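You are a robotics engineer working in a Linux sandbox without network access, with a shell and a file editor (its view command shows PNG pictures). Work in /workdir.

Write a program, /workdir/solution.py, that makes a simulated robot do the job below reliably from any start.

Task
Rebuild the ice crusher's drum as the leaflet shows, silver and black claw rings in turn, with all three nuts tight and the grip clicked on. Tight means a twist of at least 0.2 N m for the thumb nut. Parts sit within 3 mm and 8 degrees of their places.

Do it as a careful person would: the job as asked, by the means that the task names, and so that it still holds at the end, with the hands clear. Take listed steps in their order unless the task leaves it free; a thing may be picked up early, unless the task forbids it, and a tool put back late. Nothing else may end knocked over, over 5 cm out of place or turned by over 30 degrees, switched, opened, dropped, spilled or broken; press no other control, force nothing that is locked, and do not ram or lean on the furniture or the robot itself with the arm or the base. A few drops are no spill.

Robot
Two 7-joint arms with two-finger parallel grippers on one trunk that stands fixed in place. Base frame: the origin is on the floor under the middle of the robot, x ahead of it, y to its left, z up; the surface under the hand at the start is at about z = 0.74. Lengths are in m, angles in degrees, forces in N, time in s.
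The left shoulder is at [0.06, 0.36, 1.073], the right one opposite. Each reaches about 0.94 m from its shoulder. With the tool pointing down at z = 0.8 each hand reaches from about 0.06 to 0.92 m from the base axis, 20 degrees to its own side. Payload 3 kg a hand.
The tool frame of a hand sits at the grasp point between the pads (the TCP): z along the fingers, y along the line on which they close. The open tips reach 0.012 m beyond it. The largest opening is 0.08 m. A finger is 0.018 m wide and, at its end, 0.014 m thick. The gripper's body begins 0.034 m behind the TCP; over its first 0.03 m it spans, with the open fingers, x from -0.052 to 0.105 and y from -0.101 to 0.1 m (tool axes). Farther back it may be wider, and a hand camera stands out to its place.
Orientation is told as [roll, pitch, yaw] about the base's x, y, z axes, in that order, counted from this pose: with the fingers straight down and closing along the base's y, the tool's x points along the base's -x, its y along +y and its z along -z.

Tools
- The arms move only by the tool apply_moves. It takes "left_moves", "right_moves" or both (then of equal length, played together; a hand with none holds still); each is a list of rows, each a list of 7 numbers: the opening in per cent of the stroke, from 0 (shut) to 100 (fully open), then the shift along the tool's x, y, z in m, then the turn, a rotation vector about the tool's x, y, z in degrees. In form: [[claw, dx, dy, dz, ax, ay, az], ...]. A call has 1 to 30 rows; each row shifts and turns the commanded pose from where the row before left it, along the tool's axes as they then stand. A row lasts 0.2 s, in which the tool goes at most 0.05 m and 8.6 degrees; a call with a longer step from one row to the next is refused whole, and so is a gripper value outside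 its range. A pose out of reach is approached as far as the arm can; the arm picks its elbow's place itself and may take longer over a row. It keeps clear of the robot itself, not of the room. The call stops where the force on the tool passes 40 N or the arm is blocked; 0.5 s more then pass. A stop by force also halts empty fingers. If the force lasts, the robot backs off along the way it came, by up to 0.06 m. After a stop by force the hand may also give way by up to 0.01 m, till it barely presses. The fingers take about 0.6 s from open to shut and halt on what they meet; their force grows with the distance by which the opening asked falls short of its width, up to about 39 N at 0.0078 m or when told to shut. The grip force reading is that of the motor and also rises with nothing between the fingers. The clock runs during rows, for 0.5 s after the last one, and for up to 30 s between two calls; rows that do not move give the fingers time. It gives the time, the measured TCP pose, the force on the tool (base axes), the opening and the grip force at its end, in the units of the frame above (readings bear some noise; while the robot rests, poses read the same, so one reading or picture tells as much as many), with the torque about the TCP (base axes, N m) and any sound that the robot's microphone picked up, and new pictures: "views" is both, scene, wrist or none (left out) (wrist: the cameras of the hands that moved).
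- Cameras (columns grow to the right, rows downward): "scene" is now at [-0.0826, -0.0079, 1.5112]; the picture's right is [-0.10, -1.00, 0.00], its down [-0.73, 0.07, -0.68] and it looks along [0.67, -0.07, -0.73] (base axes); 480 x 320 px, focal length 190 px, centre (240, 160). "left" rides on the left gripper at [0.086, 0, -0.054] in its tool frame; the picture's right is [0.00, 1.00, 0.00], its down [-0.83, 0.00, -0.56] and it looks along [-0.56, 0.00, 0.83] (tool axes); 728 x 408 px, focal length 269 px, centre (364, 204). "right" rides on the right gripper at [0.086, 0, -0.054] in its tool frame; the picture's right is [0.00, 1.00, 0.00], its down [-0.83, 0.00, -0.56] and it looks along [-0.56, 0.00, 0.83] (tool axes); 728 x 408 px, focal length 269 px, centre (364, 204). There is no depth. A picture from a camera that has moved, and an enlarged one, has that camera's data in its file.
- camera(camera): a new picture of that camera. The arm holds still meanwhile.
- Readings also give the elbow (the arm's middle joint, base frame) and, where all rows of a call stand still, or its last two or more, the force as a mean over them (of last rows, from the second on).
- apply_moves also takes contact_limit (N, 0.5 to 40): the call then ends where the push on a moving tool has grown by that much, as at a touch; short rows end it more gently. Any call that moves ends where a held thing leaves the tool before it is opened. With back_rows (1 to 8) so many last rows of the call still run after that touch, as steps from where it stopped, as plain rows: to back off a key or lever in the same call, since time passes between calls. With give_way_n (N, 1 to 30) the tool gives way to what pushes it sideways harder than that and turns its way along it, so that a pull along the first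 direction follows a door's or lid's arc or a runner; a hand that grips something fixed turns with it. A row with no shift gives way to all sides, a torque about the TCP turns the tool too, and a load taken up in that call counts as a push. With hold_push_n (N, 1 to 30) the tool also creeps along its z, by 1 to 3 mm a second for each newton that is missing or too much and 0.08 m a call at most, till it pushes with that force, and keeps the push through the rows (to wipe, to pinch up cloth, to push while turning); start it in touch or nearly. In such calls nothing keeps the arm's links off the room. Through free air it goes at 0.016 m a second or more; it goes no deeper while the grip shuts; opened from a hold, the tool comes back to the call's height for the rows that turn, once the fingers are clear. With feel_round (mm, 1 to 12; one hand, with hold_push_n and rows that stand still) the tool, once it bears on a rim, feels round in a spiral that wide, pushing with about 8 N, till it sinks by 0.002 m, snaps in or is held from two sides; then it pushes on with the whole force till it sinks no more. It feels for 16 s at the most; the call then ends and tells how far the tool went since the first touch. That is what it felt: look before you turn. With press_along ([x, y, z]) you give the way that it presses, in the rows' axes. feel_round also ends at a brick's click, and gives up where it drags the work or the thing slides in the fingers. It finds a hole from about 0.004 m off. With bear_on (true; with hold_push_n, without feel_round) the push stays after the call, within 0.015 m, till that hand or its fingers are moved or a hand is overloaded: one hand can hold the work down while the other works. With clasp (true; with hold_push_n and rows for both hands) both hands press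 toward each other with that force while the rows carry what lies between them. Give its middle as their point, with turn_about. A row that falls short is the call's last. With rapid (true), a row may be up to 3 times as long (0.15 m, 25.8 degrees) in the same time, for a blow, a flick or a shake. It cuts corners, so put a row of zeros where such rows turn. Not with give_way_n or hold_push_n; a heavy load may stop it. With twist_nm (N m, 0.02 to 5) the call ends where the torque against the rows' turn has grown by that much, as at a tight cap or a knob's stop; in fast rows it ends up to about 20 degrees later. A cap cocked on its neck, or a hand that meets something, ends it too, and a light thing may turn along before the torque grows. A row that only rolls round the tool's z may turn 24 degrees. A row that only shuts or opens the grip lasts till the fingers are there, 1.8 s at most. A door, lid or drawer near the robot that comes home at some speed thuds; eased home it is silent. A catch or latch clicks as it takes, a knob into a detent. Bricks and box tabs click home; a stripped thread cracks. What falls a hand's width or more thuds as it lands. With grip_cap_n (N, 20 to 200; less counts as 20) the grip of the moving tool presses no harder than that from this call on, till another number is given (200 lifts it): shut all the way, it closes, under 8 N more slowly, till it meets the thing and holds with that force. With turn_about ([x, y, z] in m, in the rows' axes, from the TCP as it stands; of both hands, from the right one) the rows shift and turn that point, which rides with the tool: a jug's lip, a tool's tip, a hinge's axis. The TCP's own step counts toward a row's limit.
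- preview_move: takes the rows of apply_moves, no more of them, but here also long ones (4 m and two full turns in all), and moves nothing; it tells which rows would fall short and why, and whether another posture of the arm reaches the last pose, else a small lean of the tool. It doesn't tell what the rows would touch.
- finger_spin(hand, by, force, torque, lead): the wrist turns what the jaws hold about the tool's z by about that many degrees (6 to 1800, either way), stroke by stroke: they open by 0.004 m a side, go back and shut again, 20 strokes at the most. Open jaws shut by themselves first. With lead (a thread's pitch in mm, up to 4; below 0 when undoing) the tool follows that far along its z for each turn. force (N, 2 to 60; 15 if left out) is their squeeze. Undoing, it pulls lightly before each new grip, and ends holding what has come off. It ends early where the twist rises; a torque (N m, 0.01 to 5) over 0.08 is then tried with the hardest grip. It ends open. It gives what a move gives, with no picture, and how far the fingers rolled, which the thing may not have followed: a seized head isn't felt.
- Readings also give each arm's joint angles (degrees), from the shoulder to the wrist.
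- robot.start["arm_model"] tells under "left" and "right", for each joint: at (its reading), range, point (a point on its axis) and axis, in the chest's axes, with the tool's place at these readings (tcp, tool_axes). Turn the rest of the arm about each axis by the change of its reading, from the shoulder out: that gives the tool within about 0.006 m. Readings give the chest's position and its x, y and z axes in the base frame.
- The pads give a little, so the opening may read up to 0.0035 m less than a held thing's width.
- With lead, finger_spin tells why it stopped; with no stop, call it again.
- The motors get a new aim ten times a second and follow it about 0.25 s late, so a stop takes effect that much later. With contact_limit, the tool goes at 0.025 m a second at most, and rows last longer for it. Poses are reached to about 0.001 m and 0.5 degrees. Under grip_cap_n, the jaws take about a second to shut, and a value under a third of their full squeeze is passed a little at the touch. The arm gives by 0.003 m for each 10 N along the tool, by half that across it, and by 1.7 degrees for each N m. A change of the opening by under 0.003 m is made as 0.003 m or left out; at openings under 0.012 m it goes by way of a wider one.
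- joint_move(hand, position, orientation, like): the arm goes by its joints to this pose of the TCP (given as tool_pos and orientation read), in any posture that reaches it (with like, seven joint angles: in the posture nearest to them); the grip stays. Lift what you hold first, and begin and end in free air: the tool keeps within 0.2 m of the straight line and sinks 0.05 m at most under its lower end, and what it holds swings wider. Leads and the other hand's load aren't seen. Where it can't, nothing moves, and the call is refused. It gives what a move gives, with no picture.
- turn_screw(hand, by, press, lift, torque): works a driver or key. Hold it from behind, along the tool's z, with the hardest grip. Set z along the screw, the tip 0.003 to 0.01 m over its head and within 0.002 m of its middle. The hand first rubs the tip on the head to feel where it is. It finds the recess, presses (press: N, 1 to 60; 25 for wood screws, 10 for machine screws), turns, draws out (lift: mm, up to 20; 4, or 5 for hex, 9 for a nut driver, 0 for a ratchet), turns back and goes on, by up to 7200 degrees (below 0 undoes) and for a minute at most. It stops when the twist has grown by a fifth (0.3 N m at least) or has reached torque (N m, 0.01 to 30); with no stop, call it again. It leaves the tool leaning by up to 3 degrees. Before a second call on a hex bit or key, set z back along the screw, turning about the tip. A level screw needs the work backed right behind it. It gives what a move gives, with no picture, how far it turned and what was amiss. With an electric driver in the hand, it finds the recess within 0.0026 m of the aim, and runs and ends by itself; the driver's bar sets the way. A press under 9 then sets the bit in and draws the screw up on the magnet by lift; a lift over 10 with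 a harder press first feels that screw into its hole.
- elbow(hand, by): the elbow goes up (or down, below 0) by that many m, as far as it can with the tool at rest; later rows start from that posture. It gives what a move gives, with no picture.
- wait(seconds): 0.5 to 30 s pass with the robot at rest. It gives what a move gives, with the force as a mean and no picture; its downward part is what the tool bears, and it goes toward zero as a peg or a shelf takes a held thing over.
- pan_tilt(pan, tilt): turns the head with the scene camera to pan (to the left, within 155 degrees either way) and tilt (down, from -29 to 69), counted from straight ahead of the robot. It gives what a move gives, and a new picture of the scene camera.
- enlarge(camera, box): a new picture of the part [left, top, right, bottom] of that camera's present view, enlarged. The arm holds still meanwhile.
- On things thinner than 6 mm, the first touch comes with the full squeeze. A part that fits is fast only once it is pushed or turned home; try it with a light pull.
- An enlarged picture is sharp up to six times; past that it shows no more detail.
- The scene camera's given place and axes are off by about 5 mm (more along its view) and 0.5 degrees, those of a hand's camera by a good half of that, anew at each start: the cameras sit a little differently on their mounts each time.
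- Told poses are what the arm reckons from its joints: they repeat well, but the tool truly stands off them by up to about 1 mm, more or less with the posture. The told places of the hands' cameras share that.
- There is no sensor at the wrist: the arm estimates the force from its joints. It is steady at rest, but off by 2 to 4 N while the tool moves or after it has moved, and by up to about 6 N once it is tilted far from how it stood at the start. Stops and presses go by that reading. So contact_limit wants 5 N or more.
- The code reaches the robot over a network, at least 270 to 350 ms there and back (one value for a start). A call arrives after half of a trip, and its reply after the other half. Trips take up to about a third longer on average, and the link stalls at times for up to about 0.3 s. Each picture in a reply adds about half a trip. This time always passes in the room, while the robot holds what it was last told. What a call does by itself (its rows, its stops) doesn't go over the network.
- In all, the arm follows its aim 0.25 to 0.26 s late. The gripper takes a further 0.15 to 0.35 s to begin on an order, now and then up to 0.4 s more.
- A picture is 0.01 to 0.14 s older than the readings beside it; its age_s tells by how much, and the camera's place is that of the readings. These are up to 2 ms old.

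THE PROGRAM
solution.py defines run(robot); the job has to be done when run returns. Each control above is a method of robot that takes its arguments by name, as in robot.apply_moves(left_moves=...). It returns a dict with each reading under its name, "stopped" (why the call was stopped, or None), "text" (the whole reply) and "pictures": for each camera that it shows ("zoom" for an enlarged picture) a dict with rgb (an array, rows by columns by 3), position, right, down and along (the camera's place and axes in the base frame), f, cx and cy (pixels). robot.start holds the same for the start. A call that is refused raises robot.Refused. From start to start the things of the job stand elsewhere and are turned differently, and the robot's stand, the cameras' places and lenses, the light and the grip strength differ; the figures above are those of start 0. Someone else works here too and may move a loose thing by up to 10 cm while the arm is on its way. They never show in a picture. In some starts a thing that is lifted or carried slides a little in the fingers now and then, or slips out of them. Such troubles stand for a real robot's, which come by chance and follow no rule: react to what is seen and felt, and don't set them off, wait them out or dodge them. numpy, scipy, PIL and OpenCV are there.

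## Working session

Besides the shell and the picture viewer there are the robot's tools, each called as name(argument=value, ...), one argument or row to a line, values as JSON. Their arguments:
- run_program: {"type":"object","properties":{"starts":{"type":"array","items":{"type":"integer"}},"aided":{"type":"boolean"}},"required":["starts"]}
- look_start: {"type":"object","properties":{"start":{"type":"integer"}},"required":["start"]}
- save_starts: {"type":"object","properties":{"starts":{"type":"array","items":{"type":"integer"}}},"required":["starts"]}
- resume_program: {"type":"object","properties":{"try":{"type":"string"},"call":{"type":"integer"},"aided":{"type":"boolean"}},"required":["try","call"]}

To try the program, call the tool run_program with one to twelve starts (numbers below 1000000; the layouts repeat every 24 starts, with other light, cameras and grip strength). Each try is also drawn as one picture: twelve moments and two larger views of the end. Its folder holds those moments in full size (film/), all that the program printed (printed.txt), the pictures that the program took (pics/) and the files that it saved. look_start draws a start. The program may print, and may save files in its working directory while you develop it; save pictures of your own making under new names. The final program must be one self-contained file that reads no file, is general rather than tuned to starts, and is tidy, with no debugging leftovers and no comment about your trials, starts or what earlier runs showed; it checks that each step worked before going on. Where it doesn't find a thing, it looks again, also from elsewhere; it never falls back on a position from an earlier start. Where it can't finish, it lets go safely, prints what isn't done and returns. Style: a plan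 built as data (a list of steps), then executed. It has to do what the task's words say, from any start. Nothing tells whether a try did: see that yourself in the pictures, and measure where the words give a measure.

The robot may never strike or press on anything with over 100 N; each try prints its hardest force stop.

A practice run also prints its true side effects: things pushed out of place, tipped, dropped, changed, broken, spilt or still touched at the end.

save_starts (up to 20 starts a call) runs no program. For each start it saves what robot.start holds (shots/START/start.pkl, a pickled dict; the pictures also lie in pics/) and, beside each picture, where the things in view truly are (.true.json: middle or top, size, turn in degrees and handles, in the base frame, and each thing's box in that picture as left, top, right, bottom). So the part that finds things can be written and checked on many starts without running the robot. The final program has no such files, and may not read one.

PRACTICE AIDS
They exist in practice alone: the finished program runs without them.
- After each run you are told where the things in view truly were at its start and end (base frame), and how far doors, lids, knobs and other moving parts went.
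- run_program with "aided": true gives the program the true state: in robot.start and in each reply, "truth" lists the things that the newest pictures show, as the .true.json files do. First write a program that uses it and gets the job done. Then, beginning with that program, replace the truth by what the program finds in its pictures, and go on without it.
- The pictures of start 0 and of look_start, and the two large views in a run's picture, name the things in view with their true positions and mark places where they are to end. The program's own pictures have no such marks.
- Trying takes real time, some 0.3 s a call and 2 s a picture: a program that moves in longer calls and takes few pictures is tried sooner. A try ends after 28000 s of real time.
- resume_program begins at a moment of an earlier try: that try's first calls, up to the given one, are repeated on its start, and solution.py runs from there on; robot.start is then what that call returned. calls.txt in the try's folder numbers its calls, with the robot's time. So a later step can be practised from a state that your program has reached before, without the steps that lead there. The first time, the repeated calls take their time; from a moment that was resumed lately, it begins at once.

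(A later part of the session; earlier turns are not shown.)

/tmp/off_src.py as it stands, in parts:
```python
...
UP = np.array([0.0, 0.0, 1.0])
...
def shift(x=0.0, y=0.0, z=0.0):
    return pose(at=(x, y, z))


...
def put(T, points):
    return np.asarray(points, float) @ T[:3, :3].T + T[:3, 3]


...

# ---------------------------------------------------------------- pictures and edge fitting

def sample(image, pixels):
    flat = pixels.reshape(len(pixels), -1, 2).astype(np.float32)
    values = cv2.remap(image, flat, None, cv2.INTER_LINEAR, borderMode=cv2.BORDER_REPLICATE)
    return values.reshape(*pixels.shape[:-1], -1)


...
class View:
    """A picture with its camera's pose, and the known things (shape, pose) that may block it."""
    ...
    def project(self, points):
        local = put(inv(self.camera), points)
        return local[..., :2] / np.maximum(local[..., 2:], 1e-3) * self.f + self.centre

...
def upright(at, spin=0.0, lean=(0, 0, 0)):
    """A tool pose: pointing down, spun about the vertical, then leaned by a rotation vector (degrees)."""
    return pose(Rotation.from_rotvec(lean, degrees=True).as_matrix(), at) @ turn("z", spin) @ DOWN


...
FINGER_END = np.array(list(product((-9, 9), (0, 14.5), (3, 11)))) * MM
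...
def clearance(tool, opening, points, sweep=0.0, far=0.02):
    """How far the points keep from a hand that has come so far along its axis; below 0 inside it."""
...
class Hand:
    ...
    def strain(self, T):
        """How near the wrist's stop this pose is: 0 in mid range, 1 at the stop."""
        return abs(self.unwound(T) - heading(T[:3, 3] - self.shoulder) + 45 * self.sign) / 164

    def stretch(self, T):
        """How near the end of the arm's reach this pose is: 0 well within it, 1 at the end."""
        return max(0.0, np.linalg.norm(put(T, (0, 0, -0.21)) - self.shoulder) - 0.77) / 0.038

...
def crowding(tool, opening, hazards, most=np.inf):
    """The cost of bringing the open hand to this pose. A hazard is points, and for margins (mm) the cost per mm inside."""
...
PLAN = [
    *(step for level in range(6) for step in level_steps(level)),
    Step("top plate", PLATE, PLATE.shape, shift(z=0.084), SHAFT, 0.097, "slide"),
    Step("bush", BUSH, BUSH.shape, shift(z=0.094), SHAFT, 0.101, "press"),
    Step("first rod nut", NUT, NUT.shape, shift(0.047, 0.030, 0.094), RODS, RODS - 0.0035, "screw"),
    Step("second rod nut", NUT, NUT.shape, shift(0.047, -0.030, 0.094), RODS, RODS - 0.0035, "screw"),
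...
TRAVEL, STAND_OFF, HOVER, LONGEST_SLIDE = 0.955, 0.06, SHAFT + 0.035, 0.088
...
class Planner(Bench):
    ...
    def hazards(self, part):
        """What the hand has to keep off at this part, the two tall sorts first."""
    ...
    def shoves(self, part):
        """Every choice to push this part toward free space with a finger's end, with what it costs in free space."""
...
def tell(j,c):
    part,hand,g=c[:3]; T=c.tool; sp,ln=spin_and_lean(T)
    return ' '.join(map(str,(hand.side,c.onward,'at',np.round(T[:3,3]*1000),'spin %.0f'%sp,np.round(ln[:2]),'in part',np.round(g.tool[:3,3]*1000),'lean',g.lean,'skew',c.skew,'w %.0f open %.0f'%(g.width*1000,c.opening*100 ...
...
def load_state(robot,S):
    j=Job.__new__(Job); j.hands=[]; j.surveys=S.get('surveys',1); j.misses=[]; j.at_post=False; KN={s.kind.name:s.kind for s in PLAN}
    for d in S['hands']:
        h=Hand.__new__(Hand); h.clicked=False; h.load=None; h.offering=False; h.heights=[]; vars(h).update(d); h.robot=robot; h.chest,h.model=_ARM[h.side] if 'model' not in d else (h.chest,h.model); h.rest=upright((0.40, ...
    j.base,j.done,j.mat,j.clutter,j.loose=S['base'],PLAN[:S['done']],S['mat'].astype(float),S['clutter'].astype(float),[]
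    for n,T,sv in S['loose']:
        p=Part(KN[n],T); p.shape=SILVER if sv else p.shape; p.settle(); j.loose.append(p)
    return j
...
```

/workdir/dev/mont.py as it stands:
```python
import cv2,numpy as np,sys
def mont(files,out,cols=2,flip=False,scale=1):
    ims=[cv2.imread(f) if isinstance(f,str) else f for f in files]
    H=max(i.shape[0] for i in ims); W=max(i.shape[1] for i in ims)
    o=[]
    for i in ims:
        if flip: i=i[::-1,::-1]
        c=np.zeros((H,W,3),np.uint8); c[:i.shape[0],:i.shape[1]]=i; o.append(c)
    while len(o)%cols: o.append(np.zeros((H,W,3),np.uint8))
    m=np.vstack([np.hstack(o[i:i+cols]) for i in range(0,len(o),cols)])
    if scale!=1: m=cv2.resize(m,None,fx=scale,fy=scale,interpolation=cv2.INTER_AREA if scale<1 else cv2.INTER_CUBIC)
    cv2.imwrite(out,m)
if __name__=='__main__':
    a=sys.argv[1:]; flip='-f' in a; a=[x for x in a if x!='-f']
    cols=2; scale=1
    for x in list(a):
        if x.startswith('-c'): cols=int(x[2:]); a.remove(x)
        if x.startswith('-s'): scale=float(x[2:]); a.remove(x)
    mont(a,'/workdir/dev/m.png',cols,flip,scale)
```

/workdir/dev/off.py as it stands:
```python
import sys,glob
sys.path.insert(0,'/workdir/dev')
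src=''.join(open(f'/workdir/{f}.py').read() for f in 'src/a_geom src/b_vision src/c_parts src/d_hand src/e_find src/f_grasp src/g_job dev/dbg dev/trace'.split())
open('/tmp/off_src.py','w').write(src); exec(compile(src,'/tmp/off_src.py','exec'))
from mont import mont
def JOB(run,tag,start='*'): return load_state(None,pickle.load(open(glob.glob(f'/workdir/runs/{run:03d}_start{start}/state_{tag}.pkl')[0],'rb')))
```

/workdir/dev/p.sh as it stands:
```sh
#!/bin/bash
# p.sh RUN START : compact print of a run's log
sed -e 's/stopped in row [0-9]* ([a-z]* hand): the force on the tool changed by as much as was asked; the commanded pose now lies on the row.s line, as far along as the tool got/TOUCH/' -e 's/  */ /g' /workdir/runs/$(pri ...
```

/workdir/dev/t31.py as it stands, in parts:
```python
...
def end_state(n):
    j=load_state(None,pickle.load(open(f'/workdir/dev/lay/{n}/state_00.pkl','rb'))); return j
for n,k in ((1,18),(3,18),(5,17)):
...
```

```bash
cd /workdir && grep -n "def " src_bak_026/g_job.py | sed -n 15,60p; sed -n '/def hold_base/,/def pick/p' src_bak_026/g_job.py | head -150; dev/p.sh 26 3 200 | tail -40
```

```text
142:    def inspect(self, hand, part):
151:    def in_hand(self, hand, blocks=()):
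164:    def find_base(self, hand, blocks=()):
178:    def find_seat(self, step, hand, blocks=()):
190:    def on_post(self, step, hand, seat, least):
208:    def hazards(self, part):
220:    def seated(self, step, hand, held, near):
225:    def release_height(self, tool, opening):
235:    def way_home(self, step, hand, grasp, near):
244:    def partner(self, step, taker, held, width):
255:    def offered(step, held):
259:    def options(self, step, part, ways):
277:    def choices(self, step, parts, ways):
281:        def once(key, work, *arguments):
286:        def squeeze(choice):
293:        def surcharge(choice):
296:        def onward(choice):
308:    def choose(self, step, parts, ways):
321:    def grip(self, choice):
336:    def take(self, step, choice, ways):
358:    def hand_over(self, step, giver):
393:    def release(hand):
397:    def free_spot(self, hand, radius):
408:    def set_down(self, hand):
440:    def lower(self, hand, lowest, enough):
442:        def wiggle():
456:    def load_blocks(self, hand):
462:    def hold_base(self):
475:    def unnest(self):
481:    def renest(self):
499:    def by_nest(self, parts):
503:    def pick(self, step, parts):
526:    def let_go(self):
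547:    def put_on(self, step, hand):
563:    def withdraw(self, step, hand):
570:    def slide(self, step, hand, seat, part):
574:    def press(self, step, hand, seat, part):
591:    def screw(self, step, hand, seat, part):
593:        def spin(degrees, torque):
616:    def attempt(self, step, afresh):
637:    def do(self, step):
    def hold_base(self):
        """Take the base by its shaft, or by the nut on it, and measure that hold. Returns the hand."""
        built = [step.name for step in self.done]
        height, width = (0.139 if "crank" in built else 0.120), (26.7 if "thumb nut" in built else 8.3) * MM
        grasps, home = [Grasp(upright((0, 0, height), a), width, 0, 0, ()) for a in ALONG_X], self.nest_points().mean(0)
        hand = self.hands[int(home[1] < 0)]
        grasp = min(grasps, key=lambda grasp: hand.effort(self.base @ grasp.tool))
        self.go(hand, self.base @ grasp.tool @ shift(z=-STAND_OFF), 0.045)
        self.find_base(hand)
        self.grip(Choice(Part(STAND, self.base), hand, grasp, 0, 0.012, "aside"))
        self.in_hand(hand, self.load_blocks(hand))
        return hand

    def unnest(self):
        """Lift the base out of its nest, with all that is on it, and stand it on the mat."""
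        hand = self.hold_base()
        self.nest = levelled(hand.carried, hand.carried[:3, 3])
        self.set_down(hand)

    def renest(self):
        """Put the base back into its nest. One corner dips in first and is drawn against the two cleats beside it."""
        dipped = about((BASE.high[0], *BASE.low[1:]), turn("x", 4) @ turn("y", 2.5))
        for hover in (2, 1, 3, 2):
            hand = self.hold_base()
            self.go(hand, shift(z=0.012) @ self.nest @ inv(hand.load.pose))
            self.in_hand(hand, self.load_blocks(hand))
            way = [((-2, 4, 9), dipped), ((-2, 4, hover), dipped), ((-2, -3, hover), dipped), ((1, -3, hover), dipped),
                   ((1, -3, hover), LEVEL_POSE), ((0.5, -1, -1), LEVEL_POSE)]
            hand.move(*(self.nest @ shift(*np.array(at) * MM) @ tilt @ inv(hand.load.pose) for at, tilt in way),
                      step=0.002, contact_limit=20, settle=1)
            self.in_hand(hand, self.load_blocks(hand))
            if np.less(apart(hand.carried, self.nest), (2.2 * MM, 1.5)).all():
                self.base, self.nest = self.nest, None
                return self.release(hand)
            self.set_down(hand)
        raise Trouble("the base does not go back into its nest")

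    def by_nest(self, parts):
        nest = cKDTree(self.nest_points()[:, :2])
        return [part for part in parts if part in self.loose and nest.query(part.middle[:2])[0] < 0.09]

    def pick(self, step, parts):
 inspect 0.85 [ 764.29 -110.17 751.66 -0.15 0.25 -90.08] 
 ! r 1092s [ 794.7 -158.6 942.3] F [-1.2 1.4 -1.1] w 0.0 stopped in row 4 (right hand): the held thing left the tool; the commanded pose is now the measured one
top plate: the right hand was stopped on its way: stopped in row 4 (right hand): the held thing left the tool; the commanded pose is now the measured one
 base 0.69 [708.91 14.82 765.36 0.01 0.08 -89. ]
 check 0.19 [-0.38 0.29 4.37 0.59 -0.57 -0.18]
survey 1148s [708.89 14.66 765.34 0. 0. -89. ] bush:26 nut:19 cran:18 nut:17 top :10 nut:8 grip:-12
1148s top plate: NO CHOICE
 inhand 0.65 [ 0.28 -0.39 -0.35 0.01 -0.21 -0.09] w 8.5
1192s holds base [708.61 14.38 765.68 0.21 -0.01 -88.88] [0.1 0.2 3.3]
 ! l 1194s [708.6 14.5 955.7] F [ 0. -0.1 2.5] w 0.0 stopped in row 3 (left hand): the held thing left the tool; the commanded pose is now the measured one
top plate: the left hand was stopped on its way: stopped in row 3 (left hand): the held thing left the tool; the commanded pose is now the measured one
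 base 0.23 [711.57 15.93 765.7 0.03 -0.04 -89.38]
 check 0.19 [ 0.05 0.29 46.65 -0.19 0.33 0.29]
survey 1246s [708.44 14.8 765.33 0. 0. -88.97] nut:37 bush:35 nut:27 cran:24 top :18 nut:1 grip:-47
1246s top plate: right aside at [784. -83. 767.] spin 1 [0. 1.] in part [ 0. 0. 14.] lean 0 skew 0 w 40 open 52 crowd 0.7
 inspect 0.85 [783.29 -84.64 752.02 0.25 1.47 0.09] 
 ! r 1285s [785.1 -83.5 785.3] F [-4.2 0.9 3.7] w 52.0 TOUCH
 ! r 1287s [785.1 -83.8 785.3] F [-0.2 0.9 -1.4] w 52.0 TOUCH
top plate: the fingers did not get hold of the top plate
 base 0.13 [707.76 14.4 765.47 -0.03 0.02 -88.99]
 check 0.20 [-0.01 0.51 51.74 0.1 -0.42 -2.21]
survey 1344s [708.44 14.8 765.33 0. 0. -88.97] cran:32 nut:27 nut:27 nut:24 top :23 bush:18
1344s top plate: right aside at [806. -83. 767.] spin 0 [0. 1.] in part [22. 0. 14.] lean 0 skew 0 w 40 open 52 crowd 1.2
 inspect 0.82 [783.52 -84.45 752.29 0.2 1.51 0.11] 
 ! r 1383s [807.8 -84.4 785.3] F [0.2 1.3 0.3] w 52.0 TOUCH
 ! r 1385s [807.6 -84.2 785.2] F [-1.1 0.5 0.1] w 52.0 TOUCH
top plate: the fingers did not get hold of the top plate
 base 0.15 [707.26 14.37 764.99 0.06 0.01 -88.63]
 check 0.18 [-0.09 0.13 20.13 -0.22 0.55 -0.99]
survey 1445s [708.44 14.8 765.33 0. 0. -88.97] bush:33 cran:27 nut:18 nut:15 nut:6 top :-5 grip:-11
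1445s top plate: right aside at [784. -84. 768.] spin 1 [0. 1.] in part [ 0. 0. 14.] lean 0 skew 0 w 40 open 47 crowd 6.6
 inspect 0.82 [783.48 -84.46 751.72 0.22 1.28 0.03] 
 ! r 1485s [784.6 -83.4 785.2] F [-1.5 0.7 -1. ] w 46.9 TOUCH
 ! r 1486s [784.8 -83.3 785.1] F [ 0. 1.6 -0.5] w 46.9 TOUCH
top plate: the fingers did not get hold of the top plate
Stopped: the top plate could not be put in place. Not done: top plate, bush, first rod nut, second rod nut, crank, thumb nut, grip.
 inhand 0.34 [-1.05 2.32 -4.09 -0.43 -0.64 -0.08] w 11.7
1507s holds base [710.77 18.09 769.43 0.64 0.43 -88.88] [-0.4 -1.8 3. ]
 ! short l 1512s [706.2 9.5 895.2 -0.2 0.8 1. ] goal [707.83 12.1 894.29 -0.63 0.44 0.9 ] [19.3 45.4 12.5 77.6 -9.7 58.6 34.2] 
 ! l 1513s [708.3 11.1 964.8] F [-0.2 -1.4 0.9] w 0.0 stopped in row 3 (left hand): the held thing left the tool; the commanded pose is now the measured one
```

```bash
cd /workdir && ls runs | tr '\n' ' '; grep -l "holds base\|unnest\|renest" runs/*/printed.txt; ls -t dev/*.py | head -20 | tr '\n' ' '
```

```text
002_start1 003_start0 004_start0 005_start0 006_start0 007_start0 008_start0 009_start0 009_start1 009_start10 009_start11 009_start2 009_start3 009_start4 009_start5 009_start6 009_start7 009_start8 009_start9 010_start4 011_start4 012_start4 013_start4 014_start4 015_start4 016_start4 017_start4 018_start4 019_start4 020_start0 020_start1 020_start2 020_start3 020_start5 020_start6 020_start7 020_start8 021_start5 022_start5 023_start0 023_start2 023_start5 023_start7 024_start10 024_start11 024_start9 025_start1 025_start3 025_start5 025_start6 025_start8 026_start1 026_start2 026_start3 026_start5 026_start8 026_start9 runs/025_start1/printed.txt
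runs/025_start3/printed.txt
runs/026_start3/printed.txt
dev/t32.py dev/t31.py dev/full.py dev/trace.py dev/t30.py dev/e10.py dev/t28.py dev/t29.py dev/t27.py dev/t26.py dev/e9.py dev/t25.py dev/e8.py dev/t24.py dev/e7.py dev/e6.py dev/dbg.py dev/t23.py dev/t21.py dev/t22.py 
```

```bash
cd /workdir && dev/p.sh 25 1 200 | head -50; echo ======; dev/p.sh 25 3 200 | head -50; cat dev/e10.py
```

```text
mount left [-1.38 3.11 6.33 -0.04 -0.36 -0.05] 0.78
mount right [-0.48 0.91 1.69 0.05 0.18 0.31] 0.83
survey 58s [756.71 16.17 768.59 0.1 0.05 -89.75] comb:36 top :36 ring:36 comb:36 bush:32 ringS:31 ringS:29 ringS:27 cran:26 ring:25 comb:25 nut:22 nut:20 ring:17 comb:15 comb:14 grip:3 comb:-15 nut:-2
58s first rod nut: right aside at [ 553. -146. 763.] spin -2 [0. 0.] in part [ 0. 10. 6.] lean 90 skew 0 w 27 open 39 crowd 1.5
 inspect 0.84 [ 558.57 -146.82 753.36 90.42 -1.61 -92.25] 
 inhand 0.78 [-0.57 -0.35 0.31 0.56 -0.36 0.05] w 25.2
 ! r 113s [602.5 -70.3 772.4] F [-1.3 -2.6 3.7] w 25.2 TOUCH
116s set down nut [602.54 -69.2 752. 0. 0. -0. ] tool [602.8 -28.1 814.7 0. 44.9 89.8]
116s first rod nut: right home at [603. -69. 766.] spin 75 [ 0. -0.] in part [ 0. 0. 14.] lean 0 skew 0 w 27 open 39 crowd 0.0
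 inspect 0.81 [602.28 -67.19 751.62 -0.35 -0.04 3.58] 
 inhand 0.84 [ 0.86 -0.25 -0.02 -0.24 -0.15 -0.47] w 26.1
HELD first rod nut [ 0.54 0.06 13.6 -179.59 -0.3 -105.37]
 inhand 0.84 [-0.04 -0. 0.04 0.02 -0.06 0.53] w 26.1
 ! r 142s [601.3 -77.1 765.6] F [ 0.3 -3.7 0.5] w 26.1 TOUCH
145s set down nut [600.99 -77.43 752. -0. 0. 0. ] tool [601.2 -77.7 825.5 0.2 -0.2 59.9]
150s grip: NO CHOICE
 inhand 0.73 [-0.66 -0.52 -0.49 0.18 0. -0.04] w 8.3
171s holds base [757.49 13.71 766.77 -0. -0.18 -89.82] [-0.5 -0.3 2.5]
 inhand 0.82 [-0.01 -0.04 0.41 -0.14 -0.68 -0.15] w 8.3
 ! l 180s [659.3 257.2 901. ] F [ -1.6 0. -12.4] w 8.3 TOUCH
 ! l 182s [659.1 257.4 900.9] F [ 0. -0.3 -9.4] w 8.3 TOUCH
186s set down base [661.46 257.27 779.69 -0. 0. -89.77] tool [658.6 257.1 960. -0.1 -0.1 -0. ]
186s grip: left aside at [836. 6. 770.] spin 174 [ -3. -30.] in part [ 0. 6. 24.] lean 60 skew 42 w 22 open 58 crowd 0.4
 inspect 0.69 [ 853.73 -10.82 763.19 89.15 20.27 -137.13] 
 inhand 0.74 [ 6.6 -1.77 3.38 -13.51 -0.09 -6.48] w 21.1
 ! l 220s [676.9 124.4 769.5] F [-1.9 -1.3 2.6] w 20.9 TOUCH
223s set down grip [692.93 151.18 762.98 90. 0. -31.2 ] tool [ 661.6 98.3 821.7 0. 29.9 -120. ]
223s grip: left aside at [678. 126. 766.] spin 59 [0. 0.] in part [ 0. 3. 29.] lean 90 skew 0 w 22 open 34 crowd 0.0
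 inspect 0.68 [691.87 151.62 763.06 90.03 -1.97 -30.93] 
 inhand 0.79 [-0.22 0.24 -0.62 -0.02 0.31 -0.06] w 20.9
 ! l 254s [678.3 126.1 766.2] F [-1.3 1.6 2.1] w 20.9 TOUCH
257s set down grip [692.37 150.86 763. 90. -0. -29.69] tool [678.3 126. 825.9 0. -0.2 60.1]
257s grip: left aside at [678. 126. 766.] spin 60 [0. 0.] in part [ 0. 3. 29.] lean 90 skew 0 w 22 open 34 crowd 0.0
 inspect 0.07 [695.63 159.42 762.97 84.78 0.41 -29.57] 
TROUBLE the grip is not where it was seen
======
mount left [ 0.6 -3.04 -1.78 0.05 0.07 0.13] 0.77
mount right [ 0.3 -1.5 -7.62 -0.09 -0.05 -0.15] 0.75
survey 55s [708.9 15.83 764.82 -0.09 0.21 -89.9 ] ringS:36 bush:35 nut:35 top :32 ring:31 comb:28 ring:28 nut:26 comb:25 comb:22 ring:21 ringS:20 comb:19 cran:17 nut:16 comb:11 grip:8 ringS:2 comb:-6
55s grip: NO CHOICE
 inhand 0.75 [ 0.92 -0.32 -0.5 0.04 -0.1 -0.08] w 8.3
99s holds base [708.04 14.74 765.63 0.1 -0.04 -89.74] [-0.1 -2.1 1.2]
 inhand 0.73 [ 0.03 -0.07 0.55 -0.07 -0.7 -0.16] w 8.5
 ! short l 109s [ 632.1 -141.8 887.3 0. -0.2 -30. ] goal [ 630.5 -142.1 884.4 -0. 0. -30. ] [ 29.8 52.1 17.6 68.2 -15.8 61.7 18.4] 
115s set down base [ 632.6 -141.77 765.73 0. 0. -119.68] tool [ 631.2 -141.6 947.5 -0.1 -0.1 -30. ]
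121s grip: right aside at [796. -43. 771.] spin -29 [ -6. -11.] in part [ 0. 7. 22.] lean 75 skew 0 w 22 open 34 crowd 0.5
 inspect 0.72 [ 778.86 -34. 763.79 -91.04 -1.06 -119.93] 
126s grip: right aside at [796. -44. 770.] spin -30 [ -7. -13.] in part [ 0. 7. 18.] lean 105 skew 0 w 22 open 34 crowd 0.4
 inspect 0.68 [779.54 -34.28 762.85 89.83 2.22 60.36] 
 inhand 0.87 [0.65 0.11 0. 0.35 0.65 0.07] w 21.2
 ! r 148s [548.7 76.3 770.3] F [ 0.2 -0.1 1.6] w 21.2 TOUCH
151s set down grip [532.37 66.86 763. 90. 0. 119.94] tool [534.9 68.5 827.9 -0.1 -15.1 30. ]
 inhand 0.85 [ 0.3 -0.77 -0.39 -0.1 0.08 0.04] w 8.3
169s holds base [ 632.24 -141.46 765.48 -0.08 0.1 -119.81] [ 0.2 -0.6 1.5]
 inhand 0.79 [ 0.21 0.08 0.25 -0.03 -1.11 -0.36] w 8.5
 ! l 175s [708.2 14.3 891.6] F [ -1.4 -0.6 -11.6] w 8.5 TOUCH
 push 10 {} [708.2 14.3 891.6] -> [708.1 14.4 891.4] [-4.1 0.9 -3. ] 
 ! l 179s [708.2 14.3 891.3] F [ -1.7 -0.3 -10.4] w 8.5 TOUCH
 push 8 {'twist_nm': 0.4} [708.2 14.3 891.3] -> [707.9 14. 890.2] [-0.9 -1. -8.2] 
 ! l 186s [707.8 14. 890.2] F [-0.7 -1. -9.8] w 8.5 TOUCH
 push 10 {'feel_round': 2} [707.8 14. 890.2] -> [707.7 13.9 890.6] [ 0.9 3.1 -7.2] the left tool went since the first touch: [-0.0001, 0.0, 0.0005]
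 ! l 204s [707.9 13.8 890.6] F [ 0.6 0. -11.6] w 8.5 TOUCH
 inhand 0.77 [ 0.32 0.01 1.34 -0.08 -1.04 0.28] w 8.5
 ! l 210s [708.4 14.1 893.3] F [ -2.1 -1.2 -11.7] w 8.5 TOUCH
 push 10 {} [708.4 14.1 893.3] -> [708.3 14.1 893.2] [-4.8 0.2 -4.8] 
 ! l 214s [708.5 14.5 891.7] F [ -1.8 -1.5 -13.4] w 8.5 TOUCH
 push 8 {'twist_nm': 0.4} [708.5 14.5 891.7] -> [708.3 14. 890.9] [-0.9 -0.9 -9. ] 
 ! l 221s [708.3 14.1 890.9] F [ 0. -1.2 -10.7] w 8.5 TOUCH
 push 10 {'feel_round': 2} [708.3 14.1 890.9] -> [709.1 13.6 891.7] [-0.6 2.7 -7.2] the left tool went since the first touch: [0.0009, -0.0002, 0.0009]
 ! l 240s [708.7 13.8 891.8] F [ -2.9 1. -10.5] w 8.5 TOUCH
 inhand 0.76 [ 1.28 0.01 1.25 -0.01 -0.79 -0.07] w 8.5
 ! short l 245s [710.5 14.3 889.2 -0.4 2.3 0.2] goal [709.68 14.86 886.81 -0.25 2.65 0.12] [21.1 46.7 9.2 75.5 -6. 60.2 30.8] 
251s renested [708.04 14.74 765.63 -0. 0. -89.74]
251s grip: left over at [543. 73. 768.] spin 30 [-0. 0.] in part [ 0. 5. 12.] lean 90 skew 0 w 22 open 34 crowd 0.0
 inspect 0.78 [533.09 66.52 762.74 90.27 1.6 120.55] 
 inhand 0.86 [ 0.04 -0.22 0.1 0.2 -0.19 -0.72] w 20.9
 inhand 0.83 [-0.04 -0.02 -0. -0.26 0.01 0.15] w 20.9
 inhand 0.75 [ 0.02 0.3 -0.14 0.18 -0.16 0.03] w 45.3
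 inhand 0.72 [ 0.51 0.13 -0.91 0.24 -0.3 -0.96] w 20.9
HELD grip [ 0.17 -0.04 35.6 179.88 0.09 -166.01]
 inhand 0.72 [ 0.32 0.01 -0.2 -0.02 -0.11 -2.62] w 20.9
 ! r 349s [ 615.7 -153.2 788.1] F [-0.4 0.7 -0.5] w 20.9 TOUCH
352s set down grip [ 615.42 -153.6 752. -0. -0. 0. ] tool [ 616. -153.6 848.1 0.1 0. 60. ]
def run(robot):
    import traceback
    job=Job(robot); job.calibrate(); job.survey()
    hard=[(PLAN[14],p) for p in job.loose if p.kind is NUT and 10<angle(p.pose[:3,2],UP)<170]+[(PLAN[-1],p) for p in job.loose if p.kind is GRIP]
    for step,part in hard:
        job.misses=[]
        try:
            hand=job.pick(step,[part]); job.travel(hand,raised(hand.aim)); job.in_hand(hand); print('HELD',step.name,show(hand.load.pose))
        except Exception as t: traceback.print_exc(limit=-2) if not isinstance(t,Trouble) else print('TROUBLE',t)
        job.let_go()
```

```bash
cd /workdir/dev && cat > t32.py <<'E'
from off import *
rng=np.random.default_rng(0)
def LAY(n): return load_state(None,pickle.load(open(f'/workdir/dev/lay/{n}/state_00.pkl','rb')))
for n in (1,):
  for k in (0,12):
    j=LAY(n); step=PLAN[18]; j.done=PLAN[:k]
    part=[p for p in j.loose if p.shape is step.shape][0]
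    j.loose=[part]
    H=j.hazards(part)
    c=j.clutter[(j.clutter[:,0]>j.base[0,3]+0.1)&(np.abs(j.clutter[:,1]-j.base[1,3])<0.2)&(j.clutter[:,2]>0.78)]
    A=np.linalg.lstsq(np.c_[c[:,2]-0.74,np.ones(len(c))],c[:,0],rcond=None)[0]
    leaf=np.array([(A[1]+A[0]*z,y,0.74+z) for z in np.arange(0,0.3,0.008) for y in np.arange(-0.25,0.25,0.008)])
    points,middle,foot=part.points()[::5],part.middle,part.foot[2]
    def make(v):
        a,spin,lx,ly,op,rise,side=v; way=np.array([np.cos(np.radians(a)),np.sin(np.radians(a)),0])
        behind=((points-middle)@way)[np.abs((points-middle)@np.cross(UP,way))<0.014].min()-0.005
        turned=upright((0,0,0),spin,(lx,ly,0)); end=put(turned,(FINGER_END+(0,op/2,0))*(1,side,1))
        at=middle-end.mean(0)+way*(behind-((end-end.mean(0))@way).max())
        return shift(*at[:2],foot+rise-end[:,2].min())@turned,way
    def val(v,h,L=0.04):
        T,way=make(v); op=v[4]; r=[]
        for t in (0,L,L/2):
            S=shift(*way*t)@T
            pen=max(0,h.stretch(S)-1)*0.03+max(0,h.strain(S)-0.95)*0.3
            if pen>0.02: return -pen-0.02
            r.append(min(clearance(S,op,H[0][0],0.0)-0.003,clearance(S,op,leaf,0.0)-0.005,clearance(S,op,H[2][0],0.0)+0.0)-pen)
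            if r[-1]<-0.015: break
        return min(r)
    for a,h in product((90,270),j.hands):
        res=[]
        for _ in range(2500):
            v=np.array([a+rng.uniform(-15,15),rng.uniform(0,360),rng.uniform(-70,70),rng.uniform(-60,20),rng.choice([0,0.08]),rng.uniform(0.003,0.012),rng.choice([1,-1])])
            res.append((val(v,h),v))
        res.sort(key=lambda r:-r[0]); out=[]
        for s,v in res[:6]:
            for it in range(250):
                w=v+rng.normal(size=7)*[3,5,4,4,0,0.002,0]*rng.choice([1,0.3]); w[0]=np.clip(w[0],a-20,a+20); w[5]=np.clip(w[5],0.003,0.013)
                t=val(w,h)
                if t>s: s,v=t,w
            out.append((s,v))
        out.sort(key=lambda r:-r[0])
        for s,v in out[:2]:
            T=make(v)[0]; print('  k',k,h.side,'%.1f'%(s*1000),v*[1,1,1,1,1000,1000,1],'%.2f/%.2f'%(h.strain(T),h.stretch(T)))
E
time python3 t32.py
```

```text
  k 0 left -0.3 [106.41 169.09 -53.31  -7.28  80.    11.98  -1.  ] 0.72/0.87
  k 0 left -3.7 [ 91.32 186.25  -5.55 -10.56  80.    10.83   1.  ] 0.64/0.99
  k 0 right -2.7 [101.14 369.18  21.4   -7.26  80.    13.     1.  ] 0.34/0.88
  k 0 right -7.7 [ 87.65 317.68  46.51 -13.82  80.    13.    -1.  ] 0.67/0.60
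  k 0 left -1.0 [269.7  359.93  -8.34  -7.9   80.     9.55  -1.  ] 0.39/0.65
  k 0 left -2.2 [275.54 362.6  -14.83  -5.9   80.     7.03  -1.  ] 0.41/0.56
  k 0 right -11.4 [290.   208.48  12.83 -14.01  80.     9.15  -1.  ] 0.85/0.96
  k 0 right -11.5 [275.91 169.47  53.57  -8.41  80.    10.52   1.  ] 0.59/0.96
  k 12 left -8.2 [ 91.79 165.36 -44.04  -5.94   0.    13.    -1.  ] 0.75/0.98
  k 12 left -8.3 [ 79.74 182.84 -50.66  -5.67  80.    12.96  -1.  ] 0.63/0.91
  k 12 right -9.8 [ 97.86 161.02  37.56 -14.14  80.     7.9    1.  ] 0.56/0.49
  k 12 right -10.4 [ 93.5  170.95  48.47  -7.35  80.    12.22   1.  ] 0.62/0.69
  k 12 left -2.9 [269.23 209.57 -36.14 -19.77  80.    13.    -1.  ] 0.50/0.00
  k 12 left -5.1 [269.51 209.45 -32.39 -19.7   80.     7.53  -1.  ] 0.50/0.07
  k 12 right -11.1 [281.6  171.2   50.94  -6.94  80.    13.     1.  ] 0.59/0.99
  k 12 right -15.0 [259.03 177.59  18.25 -16.22   0.    10.26   1.  ] 0.64/0.94
real	2m2.333s
user	2m2.368s
sys	0m0.079s
```

```bash
cd /workdir && grep -H "held thing left the tool" runs/*/printed.txt | grep '!' | sed -e 's/  */ /g' -e 's/runs\///' -e 's/\/printed.txt//' -e 's/the held thing.*//' | cut -c1-150; for r in 020_start0 020_start1 020_start3 023_start0 024_start9 026_start1 026_start3 026_start9; do echo $r $(grep -c "home at\|aside at\|over at" runs/$r/printed.txt); done
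```

```text
020_start0: ! l 249s [529.7 166.5 819.8] F [-1.3 -0.7 -1.1] w 0.0 stopped in row 3 (left hand): 
020_start0: ! l 641s [563.4 289. 963.6] F [-1. -0.6 -0.7] w 0.0 heard: thud stopped in row 5 (left hand): 
020_start3: ! l 106s [763.3 168.1 955.1] F [-0.4 0.2 0.6] w 0.0 heard: thud stopped in row 5 (left hand): 
020_start3: ! r 236s [ 567.2 -259.1 816.6] F [-0.5 0.3 -0.1] w 0.0 stopped in row 3 (right hand): 
020_start3: ! l 566s [535.5 276.1 956.4] F [-1.8 -0.4 -0.5] w 0.0 heard: thud stopped in row 7 (left hand): 
026_start1: ! l 177s [717.1 205.3 834.8] F [ 0.1 -0.5 1.7] w 0.0 stopped in row 4 (left hand): 
026_start1: ! r 380s [ 589.7 -220.1 834.3] F [-0.3 -0.8 -1.5] w 0.0 stopped in row 4 (right hand): 
026_start1: ! r 701s [ 582.4 -219.3 950.7] F [-0.2 -0.1 -1. ] w 0.0 heard: thud stopped in row 4 (right hand): 
026_start3: ! l 232s [711.8 24.1 956.7] F [ 0.1 -0.4 0.8] w 0.0 heard: thud stopped in row 12 (left hand): 
026_start3: ! r 716s [686.8 -32.5 954.2] F [-1.2 0.6 -0.4] w 0.0 stopped in row 4 (right hand): 
026_start3: ! r 1092s [ 794.7 -158.6 942.3] F [-1.2 1.4 -1.1] w 0.0 stopped in row 4 (right hand): 
026_start3: ! l 1194s [708.6 14.5 955.7] F [ 0. -0.1 2.5] w 0.0 stopped in row 3 (left hand): 
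026_start3: ! l 1513s [708.3 11.1 964.8] F [-0.2 -1.4 0.9] w 0.0 stopped in row 3 (left hand): 
026_start9: ! l 245s [771. 106.6 948.4] F [-0.1 0. -0.1] w 0.0 heard: thud stopped in row 3 (left hand): 
026_start9: ! r 520s [ 583.9 -320.6 955.6] F [ 0.7 -0.5 -1.1] w 0.0 heard: thud stopped in row 13 (right hand): 
020_start0 0
020_start1 0
020_start3 0
023_start0 0
024_start9 0
026_start1 25
026_start3 22
026_start9 16
```

```bash
cd /workdir/dev && cat > t33.py <<'E'
from off import *
def LAY(n): return load_state(None,pickle.load(open(f'/workdir/dev/lay/{n}/state_00.pkl','rb')))
j=LAY(3); step=PLAN[18]; j.done=PLAN[:18]
part=[p for p in j.loose if p.shape is step.shape][0]; j.loose=[part]
t=time.time(); O=list(j.shoves(part)); print(len(O),time.time()-t, {(tuple(np.round(c.push*1000))) for _,c in O})
H=j.hazards(part); t=time.time(); R=[]
for cost,c in O:
    if cost<100:
        k=[crowding(c.tool,c.opening,[h]) for h in H[:1]]
        if k[0]<7: R.append((cost,c))
print(len(R),time.time()-t)
out=[]
for cost,c in R:
    k=[crowding(c.tool,c.opening,[h]) for h in H]
    e=[crowding(shift(*c.push)@c.tool,c.opening,[h]) for h in H[:3]]
    s=max(crowding(shift(z=rise) @ c.tool @ shift(z=-STAND_OFF), max(c.opening, 0.045), H[:2]) for rise in (0,0.04,0.08))
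    out.append((sum(k)+sum(e),np.array(k),np.array(e),s,c))
for o in sorted(out,key=lambda o:o[0])[:8]: print(o[1],o[2],'%.1f'%o[3],tell(j,o[4]))
E
python3 t33.py
```

```text
29376 2.019726276397705 {(np.float64(0.0), np.float64(60.0), np.float64(0.0)), (np.float64(23.0), np.float64(-55.0), np.float64(0.0)), (np.float64(-0.0), np.float64(-60.0), np.float64(0.0)), (np.float64(23.0), np.float64(55.0), np.float64(0.0)), (np.float64(-23.0), np.float64(-55.0), np.float64(0.0)), (np.float64(-42.0), np.float64(-42.0), np.float64(0.0))}
728 34.82937693595886
[ 0.    0.42 16.5   0.    0.    0.  ] [ 0.    0.36 17.47] 0.0 right shove at [797. -61. 763.] spin -0 [20.  0.] in part [15. -1. 12.] lean 0 skew 0 w 80 open 80 crowd 16.9 [ -0. -60.   0.]
[ 0.    0.35 17.47  0.    0.    0.  ] [ 0.    0.41 16.83] 0.0 right shove at [ 797. -121.  763.] spin -0 [20.  0.] in part [ 67.   0. -17.] lean 0 skew 0 w 80 open 80 crowd 17.8 [ 0. 60.  0.]
[ 0.    1.08 17.47  0.    0.    0.16] [ 0.    0.81 17.8 ] 0.0 right shove at [797. -61. 757.] spin -0 [20.  0.] in part [15. -7. 11.] lean 0 skew 0 w 80 open 80 crowd 18.7 [ -0. -60.   0.]
[ 0.23  0.   17.99  0.    0.    0.  ] [ 0.    2.22 16.93] 0.0 right shove at [ 787. -117.  763.] spin -0 [20.  0.] in part [69.  0. -6.] lean 0 skew 0 w 80 open 80 crowd 18.2 [23. 55.  0.]
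[ 0.    0.83 18.25  0.    0.    0.  ] [ 0.    1.07 18.25] 0.0 right shove at [ 797. -121.  757.] spin -0 [20.  0.] in part [ 67.  -6. -17.] lean 0 skew 0 w 80 open 80 crowd 19.1 [ 0. 60.  0.]
[ 0.    1.45 18.59  0.    0.    0.14] [ 0.14  0.   21.81] 0.0 right shove at [808. -65. 763.] spin -0 [20.  0.] in part [13. -0.  0.] lean 0 skew 0 w 80 open 80 crowd 20.2 [-23. -55.   0.]
[0.   2.88 0.   0.   0.   0.  ] [ 7.72 32.24  0.  ] 0.0 right shove at [780. -77. 779.] spin 120 [20.  0.] in part [37. 15. 20.] lean 0 skew 0 w 0 open 0 crowd 2.9 [23. 55.  0.]
[ 0.02  0.   17.99  0.    0.    0.  ] [ 0.    5.81 19.07] 0.0 right shove at [ 787. -117.  757.] spin -0 [20.  0.] in part [69. -6. -6.] lean 0 skew 0 w 80 open 80 crowd 18.0 [23. 55.  0.]
```

```bash
cd /workdir/dev && cat > t34.py <<'E'
from off import *
ims=[]
for s in (1,3,0,5,8,10):
    S=pickle.load(open(f'/workdir/shots/{s}/start.pkl','rb')); v=View(S['pictures']['scene'])
    xs,ys=np.arange(1.1,0.1,-0.003),np.arange(0.8,-0.8,-0.003)
    P=np.stack([*np.meshgrid(xs,ys,indexing='ij'),np.full((len(xs),len(ys)),0.74)],-1)
    im=sample(v.rgb,v.project(P))[...,::-1].copy()
    for x in (0.3,0.4,0.5): cv2.line(im,(0,int((1.1-x)/0.003)),(60,int((1.1-x)/0.003)),(0,255,0),1); cv2.line(im,(240,int((1.1-x)/0.003)),(300,int((1.1-x)/0.003)),(0,255,0),1)
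    cv2.putText(im,str(s),(10,30),0,1,(0,0,255),2); ims.append(im)
mont(ims,'m.png',3)
E
python3 t34.py
```

```text
(no output)
```

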